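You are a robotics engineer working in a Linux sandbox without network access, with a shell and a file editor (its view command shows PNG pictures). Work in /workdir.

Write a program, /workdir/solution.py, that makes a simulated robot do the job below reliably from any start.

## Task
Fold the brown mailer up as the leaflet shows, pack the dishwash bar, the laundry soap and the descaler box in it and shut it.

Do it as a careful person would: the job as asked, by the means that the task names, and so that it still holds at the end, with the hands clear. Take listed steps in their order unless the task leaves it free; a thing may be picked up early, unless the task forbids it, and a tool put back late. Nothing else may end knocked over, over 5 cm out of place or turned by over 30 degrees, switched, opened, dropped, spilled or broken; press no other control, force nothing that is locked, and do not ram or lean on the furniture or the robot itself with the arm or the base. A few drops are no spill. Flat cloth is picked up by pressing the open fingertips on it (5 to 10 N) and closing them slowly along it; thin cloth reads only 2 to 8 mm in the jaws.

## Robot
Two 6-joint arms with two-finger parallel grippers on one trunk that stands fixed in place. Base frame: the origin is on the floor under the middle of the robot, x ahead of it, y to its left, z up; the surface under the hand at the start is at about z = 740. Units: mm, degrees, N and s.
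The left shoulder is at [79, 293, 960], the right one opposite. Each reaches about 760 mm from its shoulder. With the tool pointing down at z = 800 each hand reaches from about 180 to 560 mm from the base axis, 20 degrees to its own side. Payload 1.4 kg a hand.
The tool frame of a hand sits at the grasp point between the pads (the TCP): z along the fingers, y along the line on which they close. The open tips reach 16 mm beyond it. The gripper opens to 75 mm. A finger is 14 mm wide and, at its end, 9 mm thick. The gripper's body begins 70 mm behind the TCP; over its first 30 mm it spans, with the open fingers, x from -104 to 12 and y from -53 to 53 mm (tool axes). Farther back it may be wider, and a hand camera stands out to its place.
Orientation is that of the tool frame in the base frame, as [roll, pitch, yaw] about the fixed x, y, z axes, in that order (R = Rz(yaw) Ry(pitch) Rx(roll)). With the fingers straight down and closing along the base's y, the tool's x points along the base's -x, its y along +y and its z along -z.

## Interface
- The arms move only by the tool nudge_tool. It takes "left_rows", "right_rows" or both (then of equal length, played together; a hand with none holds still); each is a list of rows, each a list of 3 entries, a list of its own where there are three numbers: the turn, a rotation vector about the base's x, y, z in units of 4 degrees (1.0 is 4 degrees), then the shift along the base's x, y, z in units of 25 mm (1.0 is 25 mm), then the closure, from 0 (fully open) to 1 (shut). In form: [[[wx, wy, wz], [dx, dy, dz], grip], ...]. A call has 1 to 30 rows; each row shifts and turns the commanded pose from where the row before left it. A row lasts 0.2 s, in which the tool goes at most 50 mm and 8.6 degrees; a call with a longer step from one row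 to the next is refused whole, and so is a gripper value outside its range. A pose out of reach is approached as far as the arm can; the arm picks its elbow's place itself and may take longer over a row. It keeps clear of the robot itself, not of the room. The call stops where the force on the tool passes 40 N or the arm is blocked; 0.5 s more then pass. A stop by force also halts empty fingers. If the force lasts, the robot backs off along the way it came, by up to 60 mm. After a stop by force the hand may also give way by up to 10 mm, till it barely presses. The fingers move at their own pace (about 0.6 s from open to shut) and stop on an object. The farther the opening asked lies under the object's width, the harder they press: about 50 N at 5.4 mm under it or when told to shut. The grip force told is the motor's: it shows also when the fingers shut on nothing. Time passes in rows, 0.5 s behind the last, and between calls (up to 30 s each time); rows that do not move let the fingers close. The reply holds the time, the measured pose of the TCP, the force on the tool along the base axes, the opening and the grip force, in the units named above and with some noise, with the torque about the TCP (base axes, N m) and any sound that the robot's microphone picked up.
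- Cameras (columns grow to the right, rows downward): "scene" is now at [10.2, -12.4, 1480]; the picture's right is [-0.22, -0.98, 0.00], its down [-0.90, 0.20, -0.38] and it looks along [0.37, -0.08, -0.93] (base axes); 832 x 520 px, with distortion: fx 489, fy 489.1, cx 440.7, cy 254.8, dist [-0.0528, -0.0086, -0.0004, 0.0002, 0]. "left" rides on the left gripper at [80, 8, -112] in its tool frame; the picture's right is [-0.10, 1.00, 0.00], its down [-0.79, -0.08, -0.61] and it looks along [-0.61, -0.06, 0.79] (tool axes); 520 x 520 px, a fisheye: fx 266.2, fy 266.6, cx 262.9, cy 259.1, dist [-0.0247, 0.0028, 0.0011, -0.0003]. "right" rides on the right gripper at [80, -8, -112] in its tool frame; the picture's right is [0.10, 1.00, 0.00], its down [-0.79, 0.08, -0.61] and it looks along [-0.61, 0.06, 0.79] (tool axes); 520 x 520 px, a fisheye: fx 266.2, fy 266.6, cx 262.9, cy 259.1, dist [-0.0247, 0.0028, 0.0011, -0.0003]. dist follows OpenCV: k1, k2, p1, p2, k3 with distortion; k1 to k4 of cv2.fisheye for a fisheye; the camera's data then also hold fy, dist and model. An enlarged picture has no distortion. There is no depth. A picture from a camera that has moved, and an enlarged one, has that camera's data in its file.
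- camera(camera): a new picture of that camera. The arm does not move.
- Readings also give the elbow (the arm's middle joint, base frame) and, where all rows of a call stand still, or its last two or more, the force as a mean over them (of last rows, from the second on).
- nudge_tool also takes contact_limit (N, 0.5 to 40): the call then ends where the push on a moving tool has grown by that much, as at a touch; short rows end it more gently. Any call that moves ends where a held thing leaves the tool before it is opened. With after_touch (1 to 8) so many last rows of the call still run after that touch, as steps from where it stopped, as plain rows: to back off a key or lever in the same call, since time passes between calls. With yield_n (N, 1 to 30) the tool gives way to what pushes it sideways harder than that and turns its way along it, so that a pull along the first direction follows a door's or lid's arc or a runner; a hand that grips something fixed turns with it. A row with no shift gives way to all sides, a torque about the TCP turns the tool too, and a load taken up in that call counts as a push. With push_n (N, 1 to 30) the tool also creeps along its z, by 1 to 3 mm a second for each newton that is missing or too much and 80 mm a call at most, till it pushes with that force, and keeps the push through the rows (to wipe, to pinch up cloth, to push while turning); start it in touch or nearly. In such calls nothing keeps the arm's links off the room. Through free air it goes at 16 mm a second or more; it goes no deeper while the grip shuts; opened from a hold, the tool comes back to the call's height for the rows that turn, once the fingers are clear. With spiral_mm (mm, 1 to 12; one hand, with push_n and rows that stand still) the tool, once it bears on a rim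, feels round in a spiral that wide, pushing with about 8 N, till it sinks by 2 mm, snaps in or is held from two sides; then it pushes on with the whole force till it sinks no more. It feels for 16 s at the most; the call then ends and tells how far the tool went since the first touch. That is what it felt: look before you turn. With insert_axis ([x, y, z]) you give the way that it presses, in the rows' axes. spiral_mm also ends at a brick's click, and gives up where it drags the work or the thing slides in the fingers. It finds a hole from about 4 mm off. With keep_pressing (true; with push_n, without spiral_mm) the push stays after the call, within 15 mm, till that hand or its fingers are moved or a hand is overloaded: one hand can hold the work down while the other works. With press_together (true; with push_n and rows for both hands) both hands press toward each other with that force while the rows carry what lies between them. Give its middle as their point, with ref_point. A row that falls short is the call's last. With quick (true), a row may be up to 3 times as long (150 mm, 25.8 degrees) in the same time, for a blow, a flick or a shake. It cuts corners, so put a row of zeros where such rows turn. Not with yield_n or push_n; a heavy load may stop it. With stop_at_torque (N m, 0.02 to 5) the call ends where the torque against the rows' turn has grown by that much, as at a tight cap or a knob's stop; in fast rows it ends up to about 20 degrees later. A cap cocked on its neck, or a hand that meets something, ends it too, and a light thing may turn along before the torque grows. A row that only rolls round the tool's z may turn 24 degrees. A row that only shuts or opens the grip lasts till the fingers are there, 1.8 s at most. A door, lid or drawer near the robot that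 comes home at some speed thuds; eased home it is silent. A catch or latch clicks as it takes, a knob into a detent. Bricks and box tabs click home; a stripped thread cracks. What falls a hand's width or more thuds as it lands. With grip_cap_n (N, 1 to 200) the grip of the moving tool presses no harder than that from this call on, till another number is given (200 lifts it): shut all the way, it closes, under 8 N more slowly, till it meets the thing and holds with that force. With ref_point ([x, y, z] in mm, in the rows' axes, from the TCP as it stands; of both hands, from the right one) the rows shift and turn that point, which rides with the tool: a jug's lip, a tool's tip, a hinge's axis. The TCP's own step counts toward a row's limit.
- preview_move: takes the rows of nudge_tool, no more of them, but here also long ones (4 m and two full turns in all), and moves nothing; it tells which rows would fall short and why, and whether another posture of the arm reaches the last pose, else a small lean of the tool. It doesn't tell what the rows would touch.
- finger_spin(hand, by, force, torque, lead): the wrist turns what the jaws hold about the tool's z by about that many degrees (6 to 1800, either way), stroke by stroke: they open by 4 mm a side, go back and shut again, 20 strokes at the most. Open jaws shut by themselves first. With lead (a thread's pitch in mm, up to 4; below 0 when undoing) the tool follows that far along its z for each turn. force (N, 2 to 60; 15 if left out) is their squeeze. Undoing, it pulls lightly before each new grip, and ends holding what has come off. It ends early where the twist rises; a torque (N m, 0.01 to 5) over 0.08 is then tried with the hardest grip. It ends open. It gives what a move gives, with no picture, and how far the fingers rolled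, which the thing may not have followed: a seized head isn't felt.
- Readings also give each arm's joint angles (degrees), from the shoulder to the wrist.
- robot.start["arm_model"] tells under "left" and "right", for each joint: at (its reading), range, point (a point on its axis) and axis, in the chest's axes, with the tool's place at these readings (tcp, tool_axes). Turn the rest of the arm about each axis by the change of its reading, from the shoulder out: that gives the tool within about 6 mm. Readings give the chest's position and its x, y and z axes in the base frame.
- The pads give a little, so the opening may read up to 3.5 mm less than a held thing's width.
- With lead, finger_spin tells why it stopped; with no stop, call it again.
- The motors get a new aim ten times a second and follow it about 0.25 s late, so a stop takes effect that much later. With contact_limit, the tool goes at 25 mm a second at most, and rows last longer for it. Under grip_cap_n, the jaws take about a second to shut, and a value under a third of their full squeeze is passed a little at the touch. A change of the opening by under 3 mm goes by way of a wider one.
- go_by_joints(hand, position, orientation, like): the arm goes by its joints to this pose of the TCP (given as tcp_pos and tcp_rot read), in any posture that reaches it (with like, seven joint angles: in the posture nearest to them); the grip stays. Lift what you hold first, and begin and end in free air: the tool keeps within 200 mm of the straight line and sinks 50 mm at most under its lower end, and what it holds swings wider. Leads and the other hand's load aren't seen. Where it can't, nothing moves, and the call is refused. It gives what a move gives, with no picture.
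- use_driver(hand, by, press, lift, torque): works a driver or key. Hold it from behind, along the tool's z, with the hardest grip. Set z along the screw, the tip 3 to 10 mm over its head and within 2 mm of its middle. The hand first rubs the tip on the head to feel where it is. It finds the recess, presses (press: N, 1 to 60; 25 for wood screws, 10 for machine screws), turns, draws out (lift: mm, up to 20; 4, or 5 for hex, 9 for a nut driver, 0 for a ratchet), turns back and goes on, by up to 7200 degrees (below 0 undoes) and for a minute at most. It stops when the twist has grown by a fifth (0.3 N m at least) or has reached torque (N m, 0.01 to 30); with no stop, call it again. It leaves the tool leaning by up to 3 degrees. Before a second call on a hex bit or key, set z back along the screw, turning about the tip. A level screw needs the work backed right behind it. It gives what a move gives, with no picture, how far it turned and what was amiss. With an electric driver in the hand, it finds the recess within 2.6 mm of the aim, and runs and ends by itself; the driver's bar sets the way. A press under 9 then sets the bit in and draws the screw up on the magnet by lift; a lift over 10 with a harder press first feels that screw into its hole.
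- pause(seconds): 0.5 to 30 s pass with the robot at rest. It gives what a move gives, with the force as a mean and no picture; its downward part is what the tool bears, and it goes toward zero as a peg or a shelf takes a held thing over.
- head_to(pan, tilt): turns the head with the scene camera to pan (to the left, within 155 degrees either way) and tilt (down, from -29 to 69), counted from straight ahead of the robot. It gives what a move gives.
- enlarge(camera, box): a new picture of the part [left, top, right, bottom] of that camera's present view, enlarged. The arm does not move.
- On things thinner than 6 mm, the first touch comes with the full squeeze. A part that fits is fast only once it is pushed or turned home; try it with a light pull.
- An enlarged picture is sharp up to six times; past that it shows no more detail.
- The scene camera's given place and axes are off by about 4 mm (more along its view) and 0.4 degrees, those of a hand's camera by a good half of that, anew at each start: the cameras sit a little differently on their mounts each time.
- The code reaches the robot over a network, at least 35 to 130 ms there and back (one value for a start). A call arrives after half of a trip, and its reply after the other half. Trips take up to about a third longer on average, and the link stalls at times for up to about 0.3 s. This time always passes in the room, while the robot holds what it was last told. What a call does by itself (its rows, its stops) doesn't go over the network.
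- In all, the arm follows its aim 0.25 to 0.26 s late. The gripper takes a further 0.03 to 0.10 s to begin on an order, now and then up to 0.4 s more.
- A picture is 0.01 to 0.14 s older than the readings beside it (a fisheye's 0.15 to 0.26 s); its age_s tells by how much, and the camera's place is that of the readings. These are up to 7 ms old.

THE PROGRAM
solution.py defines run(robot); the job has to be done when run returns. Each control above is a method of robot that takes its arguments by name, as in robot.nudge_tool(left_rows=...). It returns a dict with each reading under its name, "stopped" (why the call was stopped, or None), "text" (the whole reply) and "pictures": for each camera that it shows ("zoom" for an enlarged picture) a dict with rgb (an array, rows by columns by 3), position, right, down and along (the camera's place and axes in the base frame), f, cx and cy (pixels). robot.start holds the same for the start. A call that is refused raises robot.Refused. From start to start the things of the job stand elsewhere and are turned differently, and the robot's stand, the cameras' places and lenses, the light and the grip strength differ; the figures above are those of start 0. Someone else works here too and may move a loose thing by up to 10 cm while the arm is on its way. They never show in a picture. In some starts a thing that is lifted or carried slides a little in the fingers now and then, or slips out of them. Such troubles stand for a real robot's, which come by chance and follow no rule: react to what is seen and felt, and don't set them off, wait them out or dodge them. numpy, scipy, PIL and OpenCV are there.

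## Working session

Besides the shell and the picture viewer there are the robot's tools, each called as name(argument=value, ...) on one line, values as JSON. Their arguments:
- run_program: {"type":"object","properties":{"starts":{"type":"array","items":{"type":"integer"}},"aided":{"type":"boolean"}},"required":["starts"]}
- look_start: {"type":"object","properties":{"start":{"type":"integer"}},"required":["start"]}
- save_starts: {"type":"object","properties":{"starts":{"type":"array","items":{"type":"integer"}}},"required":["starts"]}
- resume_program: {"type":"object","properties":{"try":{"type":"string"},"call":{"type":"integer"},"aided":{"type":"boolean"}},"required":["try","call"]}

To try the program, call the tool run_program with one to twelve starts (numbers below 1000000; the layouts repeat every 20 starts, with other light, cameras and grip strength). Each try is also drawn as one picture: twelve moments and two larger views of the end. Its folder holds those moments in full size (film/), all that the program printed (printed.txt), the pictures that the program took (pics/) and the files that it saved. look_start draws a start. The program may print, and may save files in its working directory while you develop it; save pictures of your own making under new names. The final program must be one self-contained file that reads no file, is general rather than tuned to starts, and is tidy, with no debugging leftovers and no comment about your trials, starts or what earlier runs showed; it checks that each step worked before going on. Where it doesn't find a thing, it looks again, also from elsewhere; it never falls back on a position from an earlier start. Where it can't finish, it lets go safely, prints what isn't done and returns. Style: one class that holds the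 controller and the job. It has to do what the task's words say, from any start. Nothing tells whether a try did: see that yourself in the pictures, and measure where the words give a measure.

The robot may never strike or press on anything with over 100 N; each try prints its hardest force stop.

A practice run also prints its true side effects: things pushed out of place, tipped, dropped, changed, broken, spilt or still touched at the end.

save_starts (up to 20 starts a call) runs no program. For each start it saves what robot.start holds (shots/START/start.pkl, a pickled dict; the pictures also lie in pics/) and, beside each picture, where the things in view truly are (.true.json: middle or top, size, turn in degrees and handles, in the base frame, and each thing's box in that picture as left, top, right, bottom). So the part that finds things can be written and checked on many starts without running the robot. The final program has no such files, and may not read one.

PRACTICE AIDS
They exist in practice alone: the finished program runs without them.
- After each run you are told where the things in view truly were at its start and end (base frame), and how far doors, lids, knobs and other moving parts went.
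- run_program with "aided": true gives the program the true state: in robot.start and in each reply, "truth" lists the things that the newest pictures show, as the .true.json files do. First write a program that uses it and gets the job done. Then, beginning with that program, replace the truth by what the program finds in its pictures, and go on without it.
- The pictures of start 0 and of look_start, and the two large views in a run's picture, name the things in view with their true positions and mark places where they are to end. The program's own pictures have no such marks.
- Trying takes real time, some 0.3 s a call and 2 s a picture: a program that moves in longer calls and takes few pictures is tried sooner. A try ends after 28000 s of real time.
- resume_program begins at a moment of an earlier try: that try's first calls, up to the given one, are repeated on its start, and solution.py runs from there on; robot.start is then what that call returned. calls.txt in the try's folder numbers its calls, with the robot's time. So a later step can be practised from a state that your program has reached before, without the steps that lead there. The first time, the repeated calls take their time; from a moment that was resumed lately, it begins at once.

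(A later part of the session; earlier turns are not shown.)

run_program(starts=[59,29,37,36,25,23], aided=true)

```text
start 59: the program ran to its end; ended at 836 s after 551 calls; force stops 0; side effects: none; picture: runs/121_start59/film.png
truly, at the start (base frame, mm): brown mailer middle [432.0, -200.0, 741.0], turned -97.0 degrees; dishwash bar middle [481.0, 129.0, 752.0], turned -93.0 degrees; brown mailer inside top [436.0, -201.0, 743.0], turned -97.0 degrees; laundry soap middle [566.0, 129.0, 752.0], turned -90.0 degrees; descaler box middle [651.0, 130.0, 752.0], turned -86.0 degrees; bath cleaner card middle [346.0, 474.0, 778.0], turned -90.0 degrees; brown mailer front wall middle [335.0, -188.0, 741.0], turned to 0.0 degrees (shut 90.0, open 0.0); floor wash card middle [346.0, 586.0, 778.0], turned -90.0 degrees; brown mailer left front ear middle [353.0, -54.0, 741.0], turned to -0.0 degrees (shut 90.0, open 0.0); brown mailer right front ear middle [320.0, -322.0, 741.0], turned to -0.0 degrees (shut 90.0, open 0.0); brown mailer left outer wall middle [450.0, -61.0, 741.0], turned to 0.0 degrees (shut 90.0, open 0.0); shelf divider middle [410.0, 297.0, 775.0], turned 0.0 degrees; brown mailer right outer wall middle [415.0, -339.0, 741.0], turned to 0.0 degrees (shut 90.0, open 0.0); brown mailer back wall middle [530.0, -212.0, 741.0], turned to -0.0 degrees (shut 90.0, open 0.0); brown mailer left wall top middle [454.0, -27.0, 741.0], turned to 0.0 degrees (shut 90.0, open 0.0); brown mailer right wall top middle [411.0, -374.0, 741.0], turned to 0.0 degrees (shut 90.0, open 0.0)
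truly, at the end (base frame, mm): brown mailer middle [323.0, -99.0, 741.0], turned -111.0 degrees; dishwash bar middle [298.0, -156.0, 751.0], turned -23.0 degrees; brown mailer inside top [326.0, -100.0, 743.0], turned -111.0 degrees; laundry soap middle [318.0, -109.0, 751.0], turned -20.0 degrees; descaler box middle [340.0, -45.0, 751.0], turned -21.0 degrees; bath cleaner card middle [346.0, 474.0, 778.0], turned -90.0 degrees; floor wash card middle [346.0, 586.0, 778.0], turned -90.0 degrees; card holder middle [345.0, 642.0, 750.0], turned -90.0 degrees; shelf divider middle [410.0, 297.0, 775.0], turned 0.0 degrees; toilet gel card middle [346.0, 698.0, 778.0], turned -90.0 degrees; shelf divider middle [460.0, 297.0, 775.0], turned 0.0 degrees; brown mailer right wall top middle [286.0, -197.0, 805.0], turned to 84.2 degrees (shut 90.0, open 0.0); brown mailer right outer wall middle [284.0, -200.0, 773.0], turned to 89.6 degrees (shut 90.0, open 0.0); brown mailer right inner wall middle [287.0, -194.0, 774.0], turned to 95.1 degrees (shut 90.0, open 0.0); brown mailer right lid wing middle [294.0, -191.0, 778.0], turned to 91.8 degrees (shut 90.0, open 0.0); shelf divider middle [510.0, 297.0, 775.0], turned 0.0 degrees
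truly, parts that move: brown mailer front wall turns from 90 (shut) to 0 (open) degrees: 0 at the start, -0.2 to 143.1 on the way, 85.9 at the end; brown mailer left front ear turns from 90 (shut) to 0 (open) degrees: -0 at the start, -18.4 to 153.3 on the way, 89.5 at the end; brown mailer right front ear turns from 90 (shut) to 0 (open) degrees: -0 at the start, -18.4 to 157.9 on the way, 89.5 at the end; brown mailer left outer wall turns from 90 (shut) to 0 (open) degrees: 0 at the start, -0.1 to 90.4 on the way, 89.5 at the end; brown mailer right outer wall turns from 90 (shut) to 0 (open) degrees: 0 at the start, 0 to 90.4 on the way, 89.6 at the end; brown mailer back wall turns from 90 (shut) to 0 (open) degrees: -0 at the start, -0.1 to 143.7 on the way, 86.1 at the end; brown mailer left wall top turns from 90 (shut) to 0 (open) degrees: 0 at the start, 0 to 99.1 on the way, 85.9 at the end; brown mailer right wall top turns from 90 (shut) to 0 (open) degrees: 0 at the start, -0.1 to 98.9 on the way, 84.2 at the end
[ready 25] [wr 76 95/94] [wl 103 94/94] [z 131 71/71 -66/-67] [start 163 25/24] [front 183 84/84] [lfe 207 89/90] [lbe 231 91/92] [rfe 255 94/94] [rbe 279 93/92 63/63 75/75] [stood 301 44/45 85/85] ( 323 heard: click, click) [right 333 83/84 97/95] [second 354 41/42] (stop 368 slid) (stop 370 slid) (stop 371 slid) ( 384 heard: click, click) [left 390 83/86 97/93] [packed 468] [lid 487 -4/-5] [tuck 514 67/68] [shut 551 92/96 87/86]

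start 29: the program ran to its end; ended at 848 s after 546 calls; force stops 2, the hardest at 40 N; side effects: none; picture: runs/121_start29/film.png
truly, at the start (base frame, mm): brown mailer middle [383.0, -268.0, 741.0], turned -71.0 degrees; dishwash bar middle [559.0, 227.0, 752.0], turned 176.0 degrees; brown mailer inside top [387.0, -267.0, 743.0], turned -71.0 degrees; laundry soap middle [558.0, 142.0, 752.0], turned 180.0 degrees; descaler box middle [558.0, 57.0, 752.0], turned -177.0 degrees; bath cleaner card middle [296.0, 524.0, 778.0], turned -90.0 degrees; shelf divider middle [360.0, 347.0, 775.0], turned 0.0 degrees; shelf divider middle [410.0, 347.0, 775.0], turned 0.0 degrees; floor wash card middle [296.0, 636.0, 778.0], turned -90.0 degrees; shelf divider middle [460.0, 347.0, 775.0], turned 0.0 degrees; divider holder middle [460.0, 347.0, 750.0], turned -90.0 degrees; shelf divider middle [510.0, 347.0, 775.0], turned 0.0 degrees; brown mailer left outer wall middle [337.0, -136.0, 741.0], turned to 0.0 degrees (shut 90.0, open 0.0); brown mailer left front ear middle [248.0, -172.0, 741.0], turned to -0.0 degrees (shut 90.0, open 0.0); brown mailer left wall top middle [326.0, -103.0, 741.0], turned to 0.0 degrees (shut 90.0, open 0.0); card holder middle [295.0, 692.0, 750.0], turned -90.0 degrees
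truly, at the end (base frame, mm): brown mailer middle [346.0, -87.0, 741.0], turned -109.0 degrees; dishwash bar middle [323.0, -136.0, 751.0], turned 161.0 degrees; brown mailer inside top [350.0, -88.0, 743.0], turned -109.0 degrees; laundry soap middle [344.0, -85.0, 751.0], turned 162.0 degrees; descaler box middle [362.0, -29.0, 751.0], turned 161.0 degrees; bath cleaner card middle [296.0, 524.0, 778.0], turned -90.0 degrees; floor wash card middle [296.0, 636.0, 778.0], turned -90.0 degrees; shelf divider middle [360.0, 347.0, 775.0], turned 0.0 degrees; shelf divider middle [410.0, 347.0, 775.0], turned 0.0 degrees; shelf divider middle [460.0, 347.0, 775.0], turned 0.0 degrees; card holder middle [295.0, 692.0, 750.0], turned -90.0 degrees; divider holder middle [460.0, 347.0, 750.0], turned -90.0 degrees; brown mailer right wall top middle [311.0, -186.0, 805.0], turned to 87.6 degrees (shut 90.0, open 0.0); shelf divider middle [510.0, 347.0, 775.0], turned 0.0 degrees; brown mailer right outer wall middle [310.0, -189.0, 773.0], turned to 89.5 degrees (shut 90.0, open 0.0); brown mailer right lid wing middle [320.0, -180.0, 778.0], turned to 89.8 degrees (shut 90.0, open 0.0)
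truly, parts that move: brown mailer left outer wall turns from 90 (shut) to 0 (open) degrees: 0 at the start, -0.3 to 90.4 on the way, 89.5 at the end; brown mailer left front ear turns from 90 (shut) to 0 (open) degrees: -0 at the start, -25.8 to 153.3 on the way, 89.5 at the end; brown mailer left wall top turns from 90 (shut) to 0 (open) degrees: 0 at the start, 0 to 99.5 on the way, 84.9 at the end; brown mailer right front ear turns from 90 (shut) to 0 (open) degrees: -0 at the start, -25.8 to 155.1 on the way, 89.5 at the end; brown mailer front wall turns from 90 (shut) to 0 (open) degrees: 0 at the start, 0 to 145.7 on the way, 85.8 at the end; brown mailer right outer wall turns from 90 (shut) to 0 (open) degrees: 0 at the start, -0.1 to 90.4 on the way, 89.5 at the end; brown mailer right wall top turns from 90 (shut) to 0 (open) degrees: 0 at the start, 0 to 98.4 on the way, 87.6 at the end; brown mailer right inner wall turns from 90 (shut) to 0 (open) degrees: 0 at the start, -0.1 to 111.6 on the way, 91.7 at the end
[ready 25] [wr 66 94/94] [wl 106 94/94] [z 137 76/77 -81/-82] [start 169 27/27] (stop 180 row 8 (right hand): the force on the to) (stop 181 row 12 (right hand): the force on the t) [front 192 86/86] [lfe 216 90/91] [lbe 240 91/92] [rfe 264 93/92] [rbe 288 93/92 68/69 77/76] [stood 310 42/44 86/86] (stop 325 slid) ( 333 heard: click, click) [right 343 83/89 97/90] [second 364 42/42] (stop 379 slid) ( 392 heard: click, click) [left 398 83/85 97/94] [packed 464] [lid 483 -5/-5] [tuck 510 68/69] [shut 546 92/97 87/85]

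start 37: the program ran to its end; ended at 182 s after 131 calls; force stops 1, the hardest at 40 N; side effects: none; picture: runs/121_start37/film.png
truly, at the start (base frame, mm): brown mailer middle [333.0, -169.0, 741.0], turned -89.0 degrees; dishwash bar middle [358.0, 175.0, 752.0], turned -110.0 degrees; brown mailer inside top [337.0, -169.0, 743.0], turned -89.0 degrees; laundry soap middle [439.0, 151.0, 752.0], turned -107.0 degrees; descaler box middle [520.0, 127.0, 752.0], turned -103.0 degrees; brown mailer back wall middle [431.0, -168.0, 741.0], turned to -0.0 degrees (shut 90.0, open 0.0); brown mailer front wall middle [235.0, -170.0, 741.0], turned to 0.0 degrees (shut 90.0, open 0.0); brown mailer right outer wall middle [334.0, -309.0, 741.0], turned to 0.0 degrees (shut 90.0, open 0.0); bath cleaner card middle [296.0, 524.0, 778.0], turned -90.0 degrees; brown mailer right back ear middle [431.0, -303.0, 741.0], turned to 0.0 degrees (shut 90.0, open 0.0); brown mailer right wall top middle [335.0, -344.0, 741.0], turned to 0.0 degrees (shut 90.0, open 0.0); brown mailer right front ear middle [238.0, -305.0, 741.0], turned to 0.0 degrees (shut 90.0, open 0.0); brown mailer left outer wall middle [331.0, -29.0, 741.0], turned to 0.0 degrees (shut 90.0, open 0.0); brown mailer right inner wall middle [335.0, -378.0, 741.0], turned to 0.0 degrees (shut 90.0, open 0.0); brown mailer left back ear middle [428.0, -33.0, 741.0], turned to 0.0 degrees (shut 90.0, open 0.0); brown mailer lid middle [527.0, -167.0, 741.0], turned to -0.0 degrees (shut 90.0, open 0.0)
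truly, at the end (base frame, mm): brown mailer middle [234.0, -194.0, 741.0], turned -72.0 degrees; dishwash bar middle [358.0, 175.0, 752.0], turned -110.0 degrees; brown mailer inside top [238.0, -193.0, 743.0], turned -72.0 degrees; laundry soap middle [439.0, 151.0, 752.0], turned -107.0 degrees; descaler box middle [520.0, 127.0, 752.0], turned -103.0 degrees; bath cleaner card middle [296.0, 524.0, 778.0], turned -90.0 degrees; brown mailer right inner wall middle [299.0, -393.0, 742.0], turned to -0.0 degrees (shut 90.0, open 0.0); floor wash card middle [296.0, 636.0, 778.0], turned -90.0 degrees; shelf divider middle [360.0, 347.0, 775.0], turned 0.0 degrees; brown mailer right wall top middle [288.0, -361.0, 742.0], turned to -0.0 degrees (shut 90.0, open 0.0); shelf divider middle [410.0, 347.0, 775.0], turned 0.0 degrees; brown mailer right outer wall middle [277.0, -328.0, 742.0], turned to 0.0 degrees (shut 90.0, open 0.0); brown mailer right front ear middle [184.0, -352.0, 742.0], turned to 0.1 degrees (shut 90.0, open 0.0); brown mailer right back ear middle [363.0, -294.0, 758.0], turned to 0.2 degrees (shut 90.0, open 0.0); shelf divider middle [460.0, 347.0, 775.0], turned 0.0 degrees; brown mailer right lid wing middle [423.0, -237.0, 828.0], turned to 85.7 degrees (shut 90.0, open 0.0)
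truly, parts that move: brown mailer back wall turns from 90 (shut) to 0 (open) degrees: -0 at the start, -0.1 to 71.7 on the way, 32.2 at the end; brown mailer front wall turns from 90 (shut) to 0 (open) degrees: 0 at the start, 0 to 0.2 on the way, 0.2 at the end; brown mailer right outer wall turns from 90 (shut) to 0 (open) degrees: 0 at the start, 0 to 0.1 on the way, 0 at the end; brown mailer right back ear turns from 90 (shut) to 0 (open) degrees: 0 at the start, -0.1 to 0.2 on the way, 0.2 at the end; brown mailer right wall top turns from 90 (shut) to 0 (open) degrees: 0 at the start, 0 to 0 on the way, -0 at the end; brown mailer right front ear turns from 90 (shut) to 0 (open) degrees: 0 at the start, 0 to 0.1 on the way, 0.1 at the end; brown mailer left outer wall turns from 90 (shut) to 0 (open) degrees: 0 at the start, 0 to 0.2 on the way, 0.1 at the end; brown mailer right inner wall turns from 90 (shut) to 0 (open) degrees: 0 at the start, 0 to 0 on the way, -0 at the end
[ready 25] [wr 65 94/93] [wl 92 94/94] (stop 103 row 1 (left hand): the force on the too) 
 119 z ! the back wall does not fold
(nofit 128 s) (nofit 129 s) (nofit 130 s) (nofit 131 s) GAVE UP the mailer is not seen as it should be

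start 36: the program ran to its end; ended at 820 s after 549 calls; force stops 0; side effects: none; picture: runs/121_start36/film.png
truly, at the start (base frame, mm): brown mailer middle [271.0, -28.0, 741.0], turned -122.0 degrees; dishwash bar middle [453.0, 269.0, 752.0], turned 83.0 degrees; brown mailer inside top [274.0, -30.0, 743.0], turned -122.0 degrees; laundry soap middle [368.0, 275.0, 752.0], turned 86.0 degrees; descaler box middle [283.0, 280.0, 752.0], turned 90.0 degrees; brown mailer back wall middle [354.0, -81.0, 741.0], turned to -0.0 degrees (shut 90.0, open 0.0); brown mailer front wall middle [188.0, 24.0, 741.0], turned to 0.0 degrees (shut 90.0, open 0.0); brown mailer right outer wall middle [196.0, -147.0, 741.0], turned to 0.0 degrees (shut 90.0, open 0.0); brown mailer left outer wall middle [345.0, 90.0, 741.0], turned to 0.0 degrees (shut 90.0, open 0.0); shelf divider middle [260.0, 447.0, 775.0], turned 0.0 degrees; shelf divider middle [310.0, 447.0, 775.0], turned 0.0 degrees; picking tray middle [368.0, 275.0, 745.0], turned 86.0 degrees; brown mailer right back ear middle [281.0, -194.0, 741.0], turned to 0.0 degrees (shut 90.0, open 0.0); brown mailer left back ear middle [424.0, 34.0, 741.0], turned to 0.0 degrees (shut 90.0, open 0.0); brown mailer left front ear middle [260.0, 137.0, 741.0], turned to -0.0 degrees (shut 90.0, open 0.0); brown mailer right wall top middle [177.0, -176.0, 741.0], turned to 0.0 degrees (shut 90.0, open 0.0)
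truly, at the end (base frame, mm): brown mailer middle [348.0, -102.0, 741.0], turned -112.0 degrees; dishwash bar middle [323.0, -155.0, 751.0], turned -22.0 degrees; brown mailer inside top [351.0, -104.0, 743.0], turned -112.0 degrees; laundry soap middle [329.0, -94.0, 751.0], turned -22.0 degrees; descaler box middle [369.0, -45.0, 751.0], turned -22.0 degrees; shelf divider middle [260.0, 447.0, 775.0], turned 0.0 degrees; shelf divider middle [310.0, 447.0, 775.0], turned 0.0 degrees; shelf divider middle [360.0, 447.0, 775.0], turned 0.0 degrees; shelf divider middle [410.0, 447.0, 775.0], turned 0.0 degrees; divider holder middle [360.0, 447.0, 750.0], turned -90.0 degrees; shelf divider middle [460.0, 447.0, 775.0], turned 0.0 degrees; picking tray middle [368.0, 275.0, 745.0], turned 86.0 degrees; brown mailer right wall top middle [308.0, -200.0, 804.0], turned to 92.5 degrees (shut 90.0, open 0.0); brown mailer right outer wall middle [307.0, -203.0, 773.0], turned to 89.5 degrees (shut 90.0, open 0.0); brown mailer right inner wall middle [310.0, -196.0, 773.0], turned to 86.8 degrees (shut 90.0, open 0.0); brown mailer right lid wing middle [317.0, -193.0, 778.0], turned to 93.6 degrees (shut 90.0, open 0.0)
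truly, parts that move: brown mailer back wall turns from 90 (shut) to 0 (open) degrees: -0 at the start, -0 to 144 on the way, 86 at the end; brown mailer front wall turns from 90 (shut) to 0 (open) degrees: 0 at the start, 0 to 146.9 on the way, 87.9 at the end; brown mailer right outer wall turns from 90 (shut) to 0 (open) degrees: 0 at the start, 0 to 90.4 on the way, 89.5 at the end; brown mailer left outer wall turns from 90 (shut) to 0 (open) degrees: 0 at the start, -0.3 to 90.4 on the way, 89.5 at the end; brown mailer right back ear turns from 90 (shut) to 0 (open) degrees: 0 at the start, -17 to 155.6 on the way, 89.5 at the end; brown mailer left back ear turns from 90 (shut) to 0 (open) degrees: 0 at the start, -17 to 154.5 on the way, 89.5 at the end; brown mailer left front ear turns from 90 (shut) to 0 (open) degrees: -0 at the start, -27.9 to 152.5 on the way, 89.6 at the end; brown mailer right wall top turns from 90 (shut) to 0 (open) degrees: 0 at the start, 0 to 99.5 on the way, 92.5 at the end
[ready 25] [wr 87 95/94] [wl 114 93/92] [z 142 71/72 -68/-69] [start 174 24/24] [front 194 87/86] [lfe 218 90/90] [lbe 242 92/92] [rfe 266 92/92] [rbe 290 93/92 65/66 78/78] [stood 312 44/45 87/87] ( 334 heard: click, click) [right 344 83/93 97/87] [second 365 42/44] (stop 379 slid) (stop 381 slid) (stop 382 slid) ( 395 heard: click, click) [left 401 83/93 97/87] (stop 434 slid) 
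 436 packed ! the laundry soap has slipped out of the jaws
[packed 467] [lid 486 -4/-4] [tuck 513 67/68] [shut 549 92/96 87/86]

start 25: the program ran to its end; ended at 820 s after 531 calls; force stops 1, the hardest at 40 N; side effects: none; picture: runs/121_start25/film.png
truly, at the start (base frame, mm): brown mailer middle [302.0, -256.0, 741.0], turned -55.0 degrees; dishwash bar middle [449.0, 157.0, 752.0], turned 95.0 degrees; brown mailer inside top [305.0, -253.0, 743.0], turned -55.0 degrees; laundry soap middle [365.0, 145.0, 752.0], turned 98.0 degrees; descaler box middle [281.0, 133.0, 752.0], turned 102.0 degrees; shelf divider middle [260.0, 347.0, 775.0], turned 0.0 degrees; shelf divider middle [310.0, 347.0, 775.0], turned 0.0 degrees; shelf divider middle [360.0, 347.0, 775.0], turned 0.0 degrees; bath cleaner card middle [196.0, 524.0, 778.0], turned -90.0 degrees; shelf divider middle [410.0, 347.0, 775.0], turned 0.0 degrees; divider holder middle [360.0, 347.0, 750.0], turned -90.0 degrees; shelf divider middle [460.0, 347.0, 775.0], turned 0.0 degrees; brown mailer back wall middle [382.0, -200.0, 741.0], turned to -0.0 degrees (shut 90.0, open 0.0); floor wash card middle [196.0, 636.0, 778.0], turned -90.0 degrees; brown mailer front wall middle [221.0, -311.0, 741.0], turned to 0.0 degrees (shut 90.0, open 0.0); brown mailer left outer wall middle [222.0, -141.0, 741.0], turned to 0.0 degrees (shut 90.0, open 0.0)
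truly, at the end (base frame, mm): brown mailer middle [338.0, -93.0, 741.0], turned -112.0 degrees; dishwash bar middle [314.0, -145.0, 751.0], turned 158.0 degrees; brown mailer inside top [342.0, -94.0, 743.0], turned -112.0 degrees; laundry soap middle [338.0, -94.0, 751.0], turned 159.0 degrees; descaler box middle [360.0, -35.0, 751.0], turned 157.0 degrees; bath cleaner card middle [196.0, 524.0, 778.0], turned -90.0 degrees; shelf divider middle [260.0, 347.0, 775.0], turned 0.0 degrees; shelf divider middle [310.0, 347.0, 775.0], turned 0.0 degrees; shelf divider middle [360.0, 347.0, 775.0], turned 0.0 degrees; shelf divider middle [410.0, 347.0, 775.0], turned 0.0 degrees; divider holder middle [360.0, 347.0, 750.0], turned -90.0 degrees; shelf divider middle [460.0, 347.0, 775.0], turned 0.0 degrees; card holder middle [195.0, 692.0, 750.0], turned -90.0 degrees; brown mailer right wall top middle [299.0, -190.0, 805.0], turned to 80.6 degrees (shut 90.0, open 0.0); brown mailer right outer wall middle [297.0, -193.0, 773.0], turned to 89.6 degrees (shut 90.0, open 0.0); brown mailer right lid wing middle [307.0, -185.0, 778.0], turned to 90.0 degrees (shut 90.0, open 0.0)
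truly, parts that move: brown mailer back wall turns from 90 (shut) to 0 (open) degrees: -0 at the start, -0.1 to 145.8 on the way, 85.1 at the end; brown mailer front wall turns from 90 (shut) to 0 (open) degrees: 0 at the start, 0 to 148.4 on the way, 87.6 at the end; brown mailer left outer wall turns from 90 (shut) to 0 (open) degrees: 0 at the start, 0 to 90.4 on the way, 89.6 at the end; brown mailer right front ear turns from 90 (shut) to 0 (open) degrees: -0 at the start, -33.7 to 155.7 on the way, 89.6 at the end; brown mailer right wall top turns from 90 (shut) to 0 (open) degrees: 0 at the start, -0.1 to 99.5 on the way, 80.6 at the end; brown mailer right outer wall turns from 90 (shut) to 0 (open) degrees: 0 at the start, 0 to 90.4 on the way, 89.6 at the end; brown mailer right inner wall turns from 90 (shut) to 0 (open) degrees: 0 at the start, 0 to 111.9 on the way, 98.6 at the end; brown mailer right back ear turns from 90 (shut) to 0 (open) degrees: 0 at the start, -22.1 to 155.1 on the way, 89.6 at the end
[ready 25] [wr 65 95/95] [wl 92 95/94] [z 122 73/74 -70/-70] [start 154 27/28] (stop 164 row 9 (right hand): the force on the to) [front 176 87/87] [lfe 200 95/96] [lbe 224 91/92] [rfe 248 91/91] [rbe 272 93/92 67/68 82/82] [stood 294 41/42 87/87] ( 316 heard: click, click) [right 326 83/80 97/99] [second 347 42/43] (stop 362 slid) ( 375 heard: click, click) [left 381 83/85 97/95] [packed 449] [lid 468 -3/-4] [tuck 495 66/67] [shut 531 92/97 87/85]

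start 23: the program ran to its end; ended at 833 s after 585 calls; force stops 0; side effects: none; picture: runs/121_start23/film.png
truly, at the start (base frame, mm): brown mailer middle [286.0, -107.0, 741.0], turned -83.0 degrees; dishwash bar middle [458.0, 279.0, 752.0], turned 86.0 degrees; brown mailer inside top [290.0, -107.0, 743.0], turned -83.0 degrees; laundry soap middle [373.0, 280.0, 752.0], turned 89.0 degrees; descaler box middle [288.0, 281.0, 752.0], turned 93.0 degrees; brown mailer left outer wall middle [270.0, 32.0, 741.0], turned to 0.0 degrees (shut 90.0, open 0.0); brown mailer front wall middle [189.0, -119.0, 741.0], turned to 0.0 degrees (shut 90.0, open 0.0); brown mailer back wall middle [384.0, -96.0, 741.0], turned to -0.0 degrees (shut 90.0, open 0.0); brown mailer left front ear middle [175.0, 16.0, 741.0], turned to -0.0 degrees (shut 90.0, open 0.0); brown mailer left wall top middle [266.0, 66.0, 741.0], turned to 0.0 degrees (shut 90.0, open 0.0); brown mailer left back ear middle [367.0, 38.0, 741.0], turned to 0.0 degrees (shut 90.0, open 0.0); brown mailer left inner wall middle [263.0, 100.0, 741.0], turned to 0.0 degrees (shut 90.0, open 0.0); brown mailer right outer wall middle [302.0, -246.0, 741.0], turned to 0.0 degrees (shut 90.0, open 0.0); brown mailer right front ear middle [206.0, -252.0, 741.0], turned to -0.0 degrees (shut 90.0, open 0.0); brown mailer lid middle [480.0, -85.0, 741.0], turned to 0.0 degrees (shut 90.0, open 0.0); brown mailer right back ear middle [398.0, -230.0, 741.0], turned to 0.0 degrees (shut 90.0, open 0.0)
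truly, at the end (base frame, mm): brown mailer middle [346.0, -83.0, 741.0], turned -112.0 degrees; dishwash bar middle [322.0, -139.0, 751.0], turned -22.0 degrees; brown mailer inside top [350.0, -84.0, 743.0], turned -112.0 degrees; laundry soap middle [339.0, -89.0, 751.0], turned -21.0 degrees; descaler box middle [369.0, -28.0, 751.0], turned -22.0 degrees; shelf divider middle [260.0, 447.0, 775.0], turned 0.0 degrees; shelf divider middle [310.0, 447.0, 775.0], turned 0.0 degrees; shelf divider middle [360.0, 447.0, 775.0], turned 0.0 degrees; shelf divider middle [410.0, 447.0, 775.0], turned 0.0 degrees; divider holder middle [360.0, 447.0, 750.0], turned -90.0 degrees; shelf divider middle [460.0, 447.0, 775.0], turned 0.0 degrees; picking tray middle [373.0, 280.0, 745.0], turned 89.0 degrees; brown mailer right wall top middle [306.0, -180.0, 805.0], turned to 80.2 degrees (shut 90.0, open 0.0); brown mailer right outer wall middle [305.0, -183.0, 773.0], turned to 89.6 degrees (shut 90.0, open 0.0); brown mailer right inner wall middle [308.0, -177.0, 775.0], turned to 99.1 degrees (shut 90.0, open 0.0); brown mailer right lid wing middle [312.0, -174.0, 779.0], turned to 89.1 degrees (shut 90.0, open 0.0)
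truly, parts that move: brown mailer left outer wall turns from 90 (shut) to 0 (open) degrees: 0 at the start, 0 to 90.5 on the way, 89.6 at the end; brown mailer front wall turns from 90 (shut) to 0 (open) degrees: 0 at the start, 0 to 144.8 on the way, 87.8 at the end; brown mailer back wall turns from 90 (shut) to 0 (open) degrees: -0 at the start, -0 to 152.6 on the way, 87.9 at the end; brown mailer left front ear turns from 90 (shut) to 0 (open) degrees: -0 at the start, -23.1 to 151.3 on the way, 89.6 at the end; brown mailer left wall top turns from 90 (shut) to 0 (open) degrees: 0 at the start, 0 to 98.6 on the way, 81.3 at the end; brown mailer left back ear turns from 90 (shut) to 0 (open) degrees: 0 at the start, -42.7 to 162.4 on the way, 89.6 at the end; brown mailer left inner wall turns from 90 (shut) to 0 (open) degrees: 0 at the start, 0 to 111.8 on the way, 98 at the end; brown mailer right outer wall turns from 90 (shut) to 0 (open) degrees: 0 at the start, 0 to 90.4 on the way, 89.6 at the end
[ready 25] [wr 78 95/94] [wl 106 94/94] [z 138 77/77 -70/-70] [start 170 23/23] [front 190 85/85] [lfe 214 89/90] [lbe 238 97/96] 
 251 rfe ! the right hand is held back
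(nofit 260 s) [rfe 295 94/94] [rbe 319 91/91 72/72 73/73] [stood 341 42/42 82/82] ( 363 heard: click, click) [right 373 83/79 97/100] [second 394 44/46] (stop 409 slid) ( 422 heard: click, click) [left 428 83/81 97/98] [packed 498] [lid 517 -4/-6] [tuck 544 66/68] [shut 585 91/94 87/88]
```

```bash
cd /workdir; cat notes.py lg.py; python3 notes.py 121 37 92 131 | cut -c1-230; python3 lg.py 121_start37 left 93 120; python3 lg.py 121_start37 right 104 120
```

```text
import sys,glob,re
run=sorted(glob.glob(f'runs/{sys.argv[1]}*start{sys.argv[2]}'))[0]; a,b=int(sys.argv[3]),int(sys.argv[4]); pat=sys.argv[5] if len(sys.argv)>5 else '.'
for l in open(run+'/notes.txt'):
    m=re.search(r'\d+',re.sub(r'^MARK \w+','',l))
    if m and a<=int(m[0])<=b and re.search(pat,l):
        if l.startswith('  look') and pat=='.': l=' '.join(l.split()[:7])+'\n'
        print(l[:230],end='')
import pickle,sys,glob,numpy as np
from scipy.spatial.transform import Rotation as Rot
np.set_printoptions(precision=1,suppress=True,linewidth=220)
run=sorted(glob.glob('runs/*'))[-1] if sys.argv[1]=='last' else sorted(glob.glob(f'runs/{sys.argv[1]}*'))[0]
L=pickle.load(open(run+'/log.pkl','rb')); h=sys.argv[2]; a,b=int(sys.argv[3]),int(sys.argv[4])
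M=None
for i,tag,r in L:
    for t in r.get('truth',[]):
        if t['name']=='brown mailer': M=t
    if not a<=i<=b or h+'_tcp_pos' not in r: continue
    MR=Rot.from_euler('z',M['yaw'],degrees=True).as_matrix(); MO=np.r_[M['centre'][:2],740]
    R=Rot.from_euler('xyz',r[h+'_tcp_rot'],degrees=True).as_matrix(); p=np.array(r[h+'_tcp_pos'])
    A={''.join(w[0] for w in t['name'].split()[2:]):t['now'] for t in r.get('truth',[]) if abs(t.get('now',0))>.25}
    W=r.get('where',{}).get(h)
    print(i,r['t'],*(('aim',W[1],'tip',W[0]) if W else ('read',MR.T@(p+16*R[:,2]-MO))),'F',MR.T@r[h+'_contact_force'],'w',r[h+'_gripper_width'],M['centre'][:2],M['yaw'],A,(r['stopped'] or '')[:30])
look 92 scene 372 0.95 M 322,-182,-66
MARK wl 92 rlw=93 llw=94 M=(326,-179,-66,0)
look 95 left 144 0.92 M 320,-183,-66
99 press 5.0 l:17,17,0 lag44,-4,32 F-3,-4,21 w0.1 M=(328,-178,-66,0)
look 101 right 244 0.97 M 321,-181,-66
STOP 103 stopped in row 1 (left hand): the force on the tool passed its limit at 40 N (the readings are from after the stop); the commanded pose is now the measured one
119 ! the back wall does l:21,16,1 lag46,-4,30 F-1,-5,21 w0.1 r:98,71,81 lag9,77,12 F-2,8,19 w1.8 bw=72 l=-12 rlw=89 M=(329,-179,-66,0)
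131 end l:-620,220,239 lag-1,2,0 F-1,0,0 w0.1 r:243,-175,244 lag0,0,-1 F-2,-2,-2 w25.0 bw=32 l=-3 rlw=86 M=(234,-194,-72,0)
93 136.0 aim [-621.6  217.5  240.2] tip [-621.8  216.7  241.6] F [-1.3  1.1  0.1] w 22.2 [326.0, -179.0] -66.0 {'rlw': 93.4} 
94 140.9 aim [25. 15. 93.] tip [23.4 13.9 96. ] F [-3.8  0.9  0.1] w 0.1 [326.0, -179.0] -66.0 {'rlw': 93.4} 
96 142.2 aim [25. 15. 17.] tip [24.3 13.  20.5] F [ 1.1  0.2 -0.1] w 0.1 [326.0, -179.0] -66.0 {} 
97 143.3 aim [25. 15. -0.] tip [28.5 13.8  8.2] F [-1.4 -0.4  6.7] w 0.1 [329.0, -183.0] -65.0 {} 
98 144.9 aim [-27.1  21.3 -26.8] tip [18.  17.   3.3] F [ 4.9 -2.4  9.8] w 0.1 [328.0, -178.0] -66.0 {} 
99 146.6 read [28.2  9.1  8.8] F [-3.4 -4.  21.1] w 0.1 [328.0, -178.0] -66.0 {} 
100 148.0 aim [-27.2  21.3 -31.8] tip [17.  17.1 -0.2] F [-2.9 -4.  20.9] w 0.1 [328.0, -178.0] -66.0 {'rlw': 93.3} 
102 149.3 aim [-25.   19.3 -28.9] tip [19.3 15.2  2.8] F [-2.9 -3.8 20.9] w 0.1 [328.0, -178.0] -66.0 {'rlw': 93.3} 
103 150.4 read [35.6  8.4 17.4] F [-0.8  0.4  2.7] w 0.1 [330.0, -179.0] -66.0 {'rlw': 90.2, 'bw': 0.4, 'l': -0.3} stopped in row 1 (left hand): 
104 152.1 aim [-25.   19.3 -28.9] tip [21.2 15.8  0.6] F [-1.1 -5.2 22.6] w 0.1 [329.0, -179.0] -66.0 {'rlw': 90.3, 'l': 0.3} 
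105 153.3 aim [-25.   19.3 -28.9] tip [21.1 15.9  0.6] F [-1.5 -4.5 23.2] w 0.1 [329.0, -179.0] -66.0 {'rlw': 90.3, 'bw': 12.8, 'l': -6.3} 
106 154.4 aim [-25.   19.3 -28.9] tip [21.1 15.9  0.6] F [-1.1 -4.5 22.7] w 0.1 [329.0, -179.0] -66.0 {'rlw': 90.1, 'bw': 26.4, 'l': -13.9} 
107 155.5 aim [-25.   19.3 -28.9] tip [21.1 15.9  0.6] F [-0.9 -4.3 21.9] w 0.1 [329.0, -179.0] -66.0 {'rlw': 90.2, 'bw': 36.8, 'l': -20.4} 
108 156.5 aim [-25.   19.3 -28.9] tip [21.2 15.8  0.6] F [-1.5 -4.1 22.8] w 0.1 [329.0, -179.0] -66.0 {'rlw': 90.1, 'bw': 46.4, 'l': -24.3} 
109 157.6 aim [-25.   19.3 -28.9] tip [21.2 15.8  0.7] F [-0.9 -4.7 21. ] w 0.1 [329.0, -179.0] -66.0 {'rlw': 90.2, 'bw': 54.5, 'l': -27.3} 
110 158.7 aim [-25.   19.3 -28.9] tip [21.2 15.7  0.7] F [-1.3 -3.7 22.2] w 0.1 [329.0, -179.0] -66.0 {'rlw': 90.5, 'bw': 60.6, 'l': -29.2} 
111 159.5 aim [-25.   19.3 -28.9] tip [21.2 15.7  0.7] F [-0.7 -4.6 21.1] w 0.1 [329.0, -179.0] -66.0 {'rlw': 90.1, 'bw': 64.6, 'l': -30.1} 
112 160.6 aim [-25.   19.3 -28.9] tip [21.3 15.7  0.7] F [-1.2 -4.6 21.5] w 0.1 [329.0, -179.0] -66.0 {'rlw': 90.2, 'bw': 69.2, 'l': -29.0} 
113 161.4 aim [-25.   19.3 -28.9] tip [21.4 15.7  0.7] F [-0.8 -3.9 21.5] w 0.1 [329.0, -179.0] -66.0 {'rlw': 90.0, 'bw': 68.5, 'l': -24.2} 
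114 162.3 aim [-25.   19.3 -28.9] tip [21.4 15.7  0.6] F [-0.5 -3.3 21.2] w 0.1 [329.0, -179.0] -66.0 {'rlw': 89.9, 'bw': 68.9, 'l': -22.8} 
115 163.2 aim [-25.   19.3 -28.9] tip [21.4 15.7  0.6] F [-1.2 -3.6 21.5] w 0.1 [329.0, -179.0] -66.0 {'rlw': 89.9, 'bw': 69.8, 'l': -19.0} 
116 164.0 aim [-25.   19.3 -28.9] tip [21.4 15.7  0.6] F [-0.6 -3.5 20.6] w 0.1 [329.0, -179.0] -66.0 {'rlw': 89.6, 'bw': 71.0, 'l': -14.4} 
117 164.9 aim [-25.   19.3 -28.9] tip [21.4 15.8  0.6] F [-0.1 -4.7 21. ] w 0.1 [329.0, -179.0] -66.0 {'rlw': 89.3, 'bw': 71.7, 'l': -12.1} 
118 165.8 aim [-25.   19.3 -28.9] tip [21.5 15.8  0.6] F [-1.3 -4.4 22.2] w 0.1 [329.0, -179.0] -66.0 {'rlw': 89.3, 'bw': 71.7, 'l': -12.1} 
119 166.7 aim [-25.   19.3 -28.9] tip [21.5 15.8  0.6] F [-1.2 -5.2 20.9] w 0.1 [329.0, -179.0] -66.0 {'rlw': 89.3, 'bw': 71.7, 'l': -12.1} 
120 168.0 aim [21.5 15.8  0.6] tip [28.5 15.8  8.2] F [-5.1 -2.2 11.3] w 0.1 [329.0, -179.0] -66.0 {'rlw': 89.3, 'bw': 71.6, 'l': -11.8} 
104 152.1 aim [ 98.  158.   10.5] tip [ 98.5 158.6  13.5] F [-0.4  2.9  6.6] w 1.9 [329.0, -179.0] -66.0 {'rlw': 90.3, 'l': 0.3} 
105 153.3 aim [ 97.9 141.9  39.7] tip [ 98.4 154.6  33.3] F [-0.1  7.2 -6.2] w 1.9 [329.0, -179.0] -66.0 {'rlw': 90.3, 'bw': 12.8, 'l': -6.3} 
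106 154.4 aim [ 97.1 125.4  55.9] tip [ 98.8 147.8  50.4] F [ 1.6  7.4 -7.7] w 1.9 [329.0, -179.0] -66.0 {'rlw': 90.1, 'bw': 26.4, 'l': -13.9} 
107 155.5 aim [ 96.1 106.2  67.5] tip [ 98.6 138.5  61.6] F [ 1.2  8.4 -7.4] w 1.9 [329.0, -179.0] -66.0 {'rlw': 90.2, 'bw': 36.8, 'l': -20.4} 
108 156.5 aim [95.  86.  76.1] tip [ 98.7 127.   70.9] F [ 0.7  9.5 -4.3] w 1.9 [329.0, -179.0] -66.0 {'rlw': 90.1, 'bw': 46.4, 'l': -24.3} 
109 157.6 aim [94.3 68.5 81.7] tip [ 98.6 116.1  77.6] F [ 0.5 10.7 -3. ] w 1.9 [329.0, -179.0] -66.0 {'rlw': 90.2, 'bw': 54.5, 'l': -27.3} 
110 158.7 aim [93.7 52.9 83.9] tip [ 98.3 107.   81.6] F [ 0.8 10.2 -2.2] w 1.9 [329.0, -179.0] -66.0 {'rlw': 90.5, 'bw': 60.6, 'l': -29.2} 
111 159.5 aim [93.1 40.8 84. ] tip [ 98.4 100.2  83.8] F [-0.3 10.2  2.6] w 1.9 [329.0, -179.0] -66.0 {'rlw': 90.1, 'bw': 64.6, 'l': -30.1} 
112 160.6 aim [91.9 24.7 84. ] tip [98.  89.4 85. ] F [-0.4  9.8  7.1] w 2.2 [329.0, -179.0] -66.0 {'rlw': 90.2, 'bw': 69.2, 'l': -29.0} 
113 161.4 aim [92.6 24.3 79. ] tip [97.9 86.9 83.5] F [-2.1  8.9  9.5] w 2.2 [329.0, -179.0] -66.0 {'rlw': 90.0, 'bw': 68.5, 'l': -24.2} 
114 162.3 aim [91.8 17.1 78.4] tip [97.8 83.7 83.3] F [-1.3 10.3  9.6] w 2.2 [329.0, -179.0] -66.0 {'rlw': 89.9, 'bw': 68.9, 'l': -22.8} 
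115 163.2 aim [90.8  8.9 76.3] tip [97.6 79.2 82.6] F [-0.8 10.1 13. ] w 2.2 [329.0, -179.0] -66.0 {'rlw': 89.9, 'bw': 69.8, 'l': -19.0} 
116 164.0 aim [89.7  0.5 73.1] tip [97.5 73.4 81.5] F [-1.7  9.5 16.6] w 2.2 [329.0, -179.0] -66.0 {'rlw': 89.6, 'bw': 71.0, 'l': -14.4} 
117 164.9 aim [88.7 -6.6 68.4] tip [97.6 71.  80.9] F [-1.3  9.6 17.7] w 1.8 [329.0, -179.0] -66.0 {'rlw': 89.3, 'bw': 71.7, 'l': -12.1} 
118 165.8 aim [88.7 -6.6 68.4] tip [97.7 70.9 80.8] F [-0.6  8.4 18.6] w 1.8 [329.0, -179.0] -66.0 {'rlw': 89.3, 'bw': 71.7, 'l': -12.1} 
119 166.7 aim [88.7 -6.6 68.4] tip [97.7 70.9 80.8] F [-1.8  8.3 19. ] w 1.8 [329.0, -179.0] -66.0 {'rlw': 89.3, 'bw': 71.7, 'l': -12.1} 
120 168.0 aim [88.7 -6.6 68.4] tip [97.6 70.7 80.7] F [-1.5  9.1 18.9] w 1.8 [329.0, -179.0] -66.0 {'rlw': 89.3, 'bw': 71.6, 'l': -11.8} 
```

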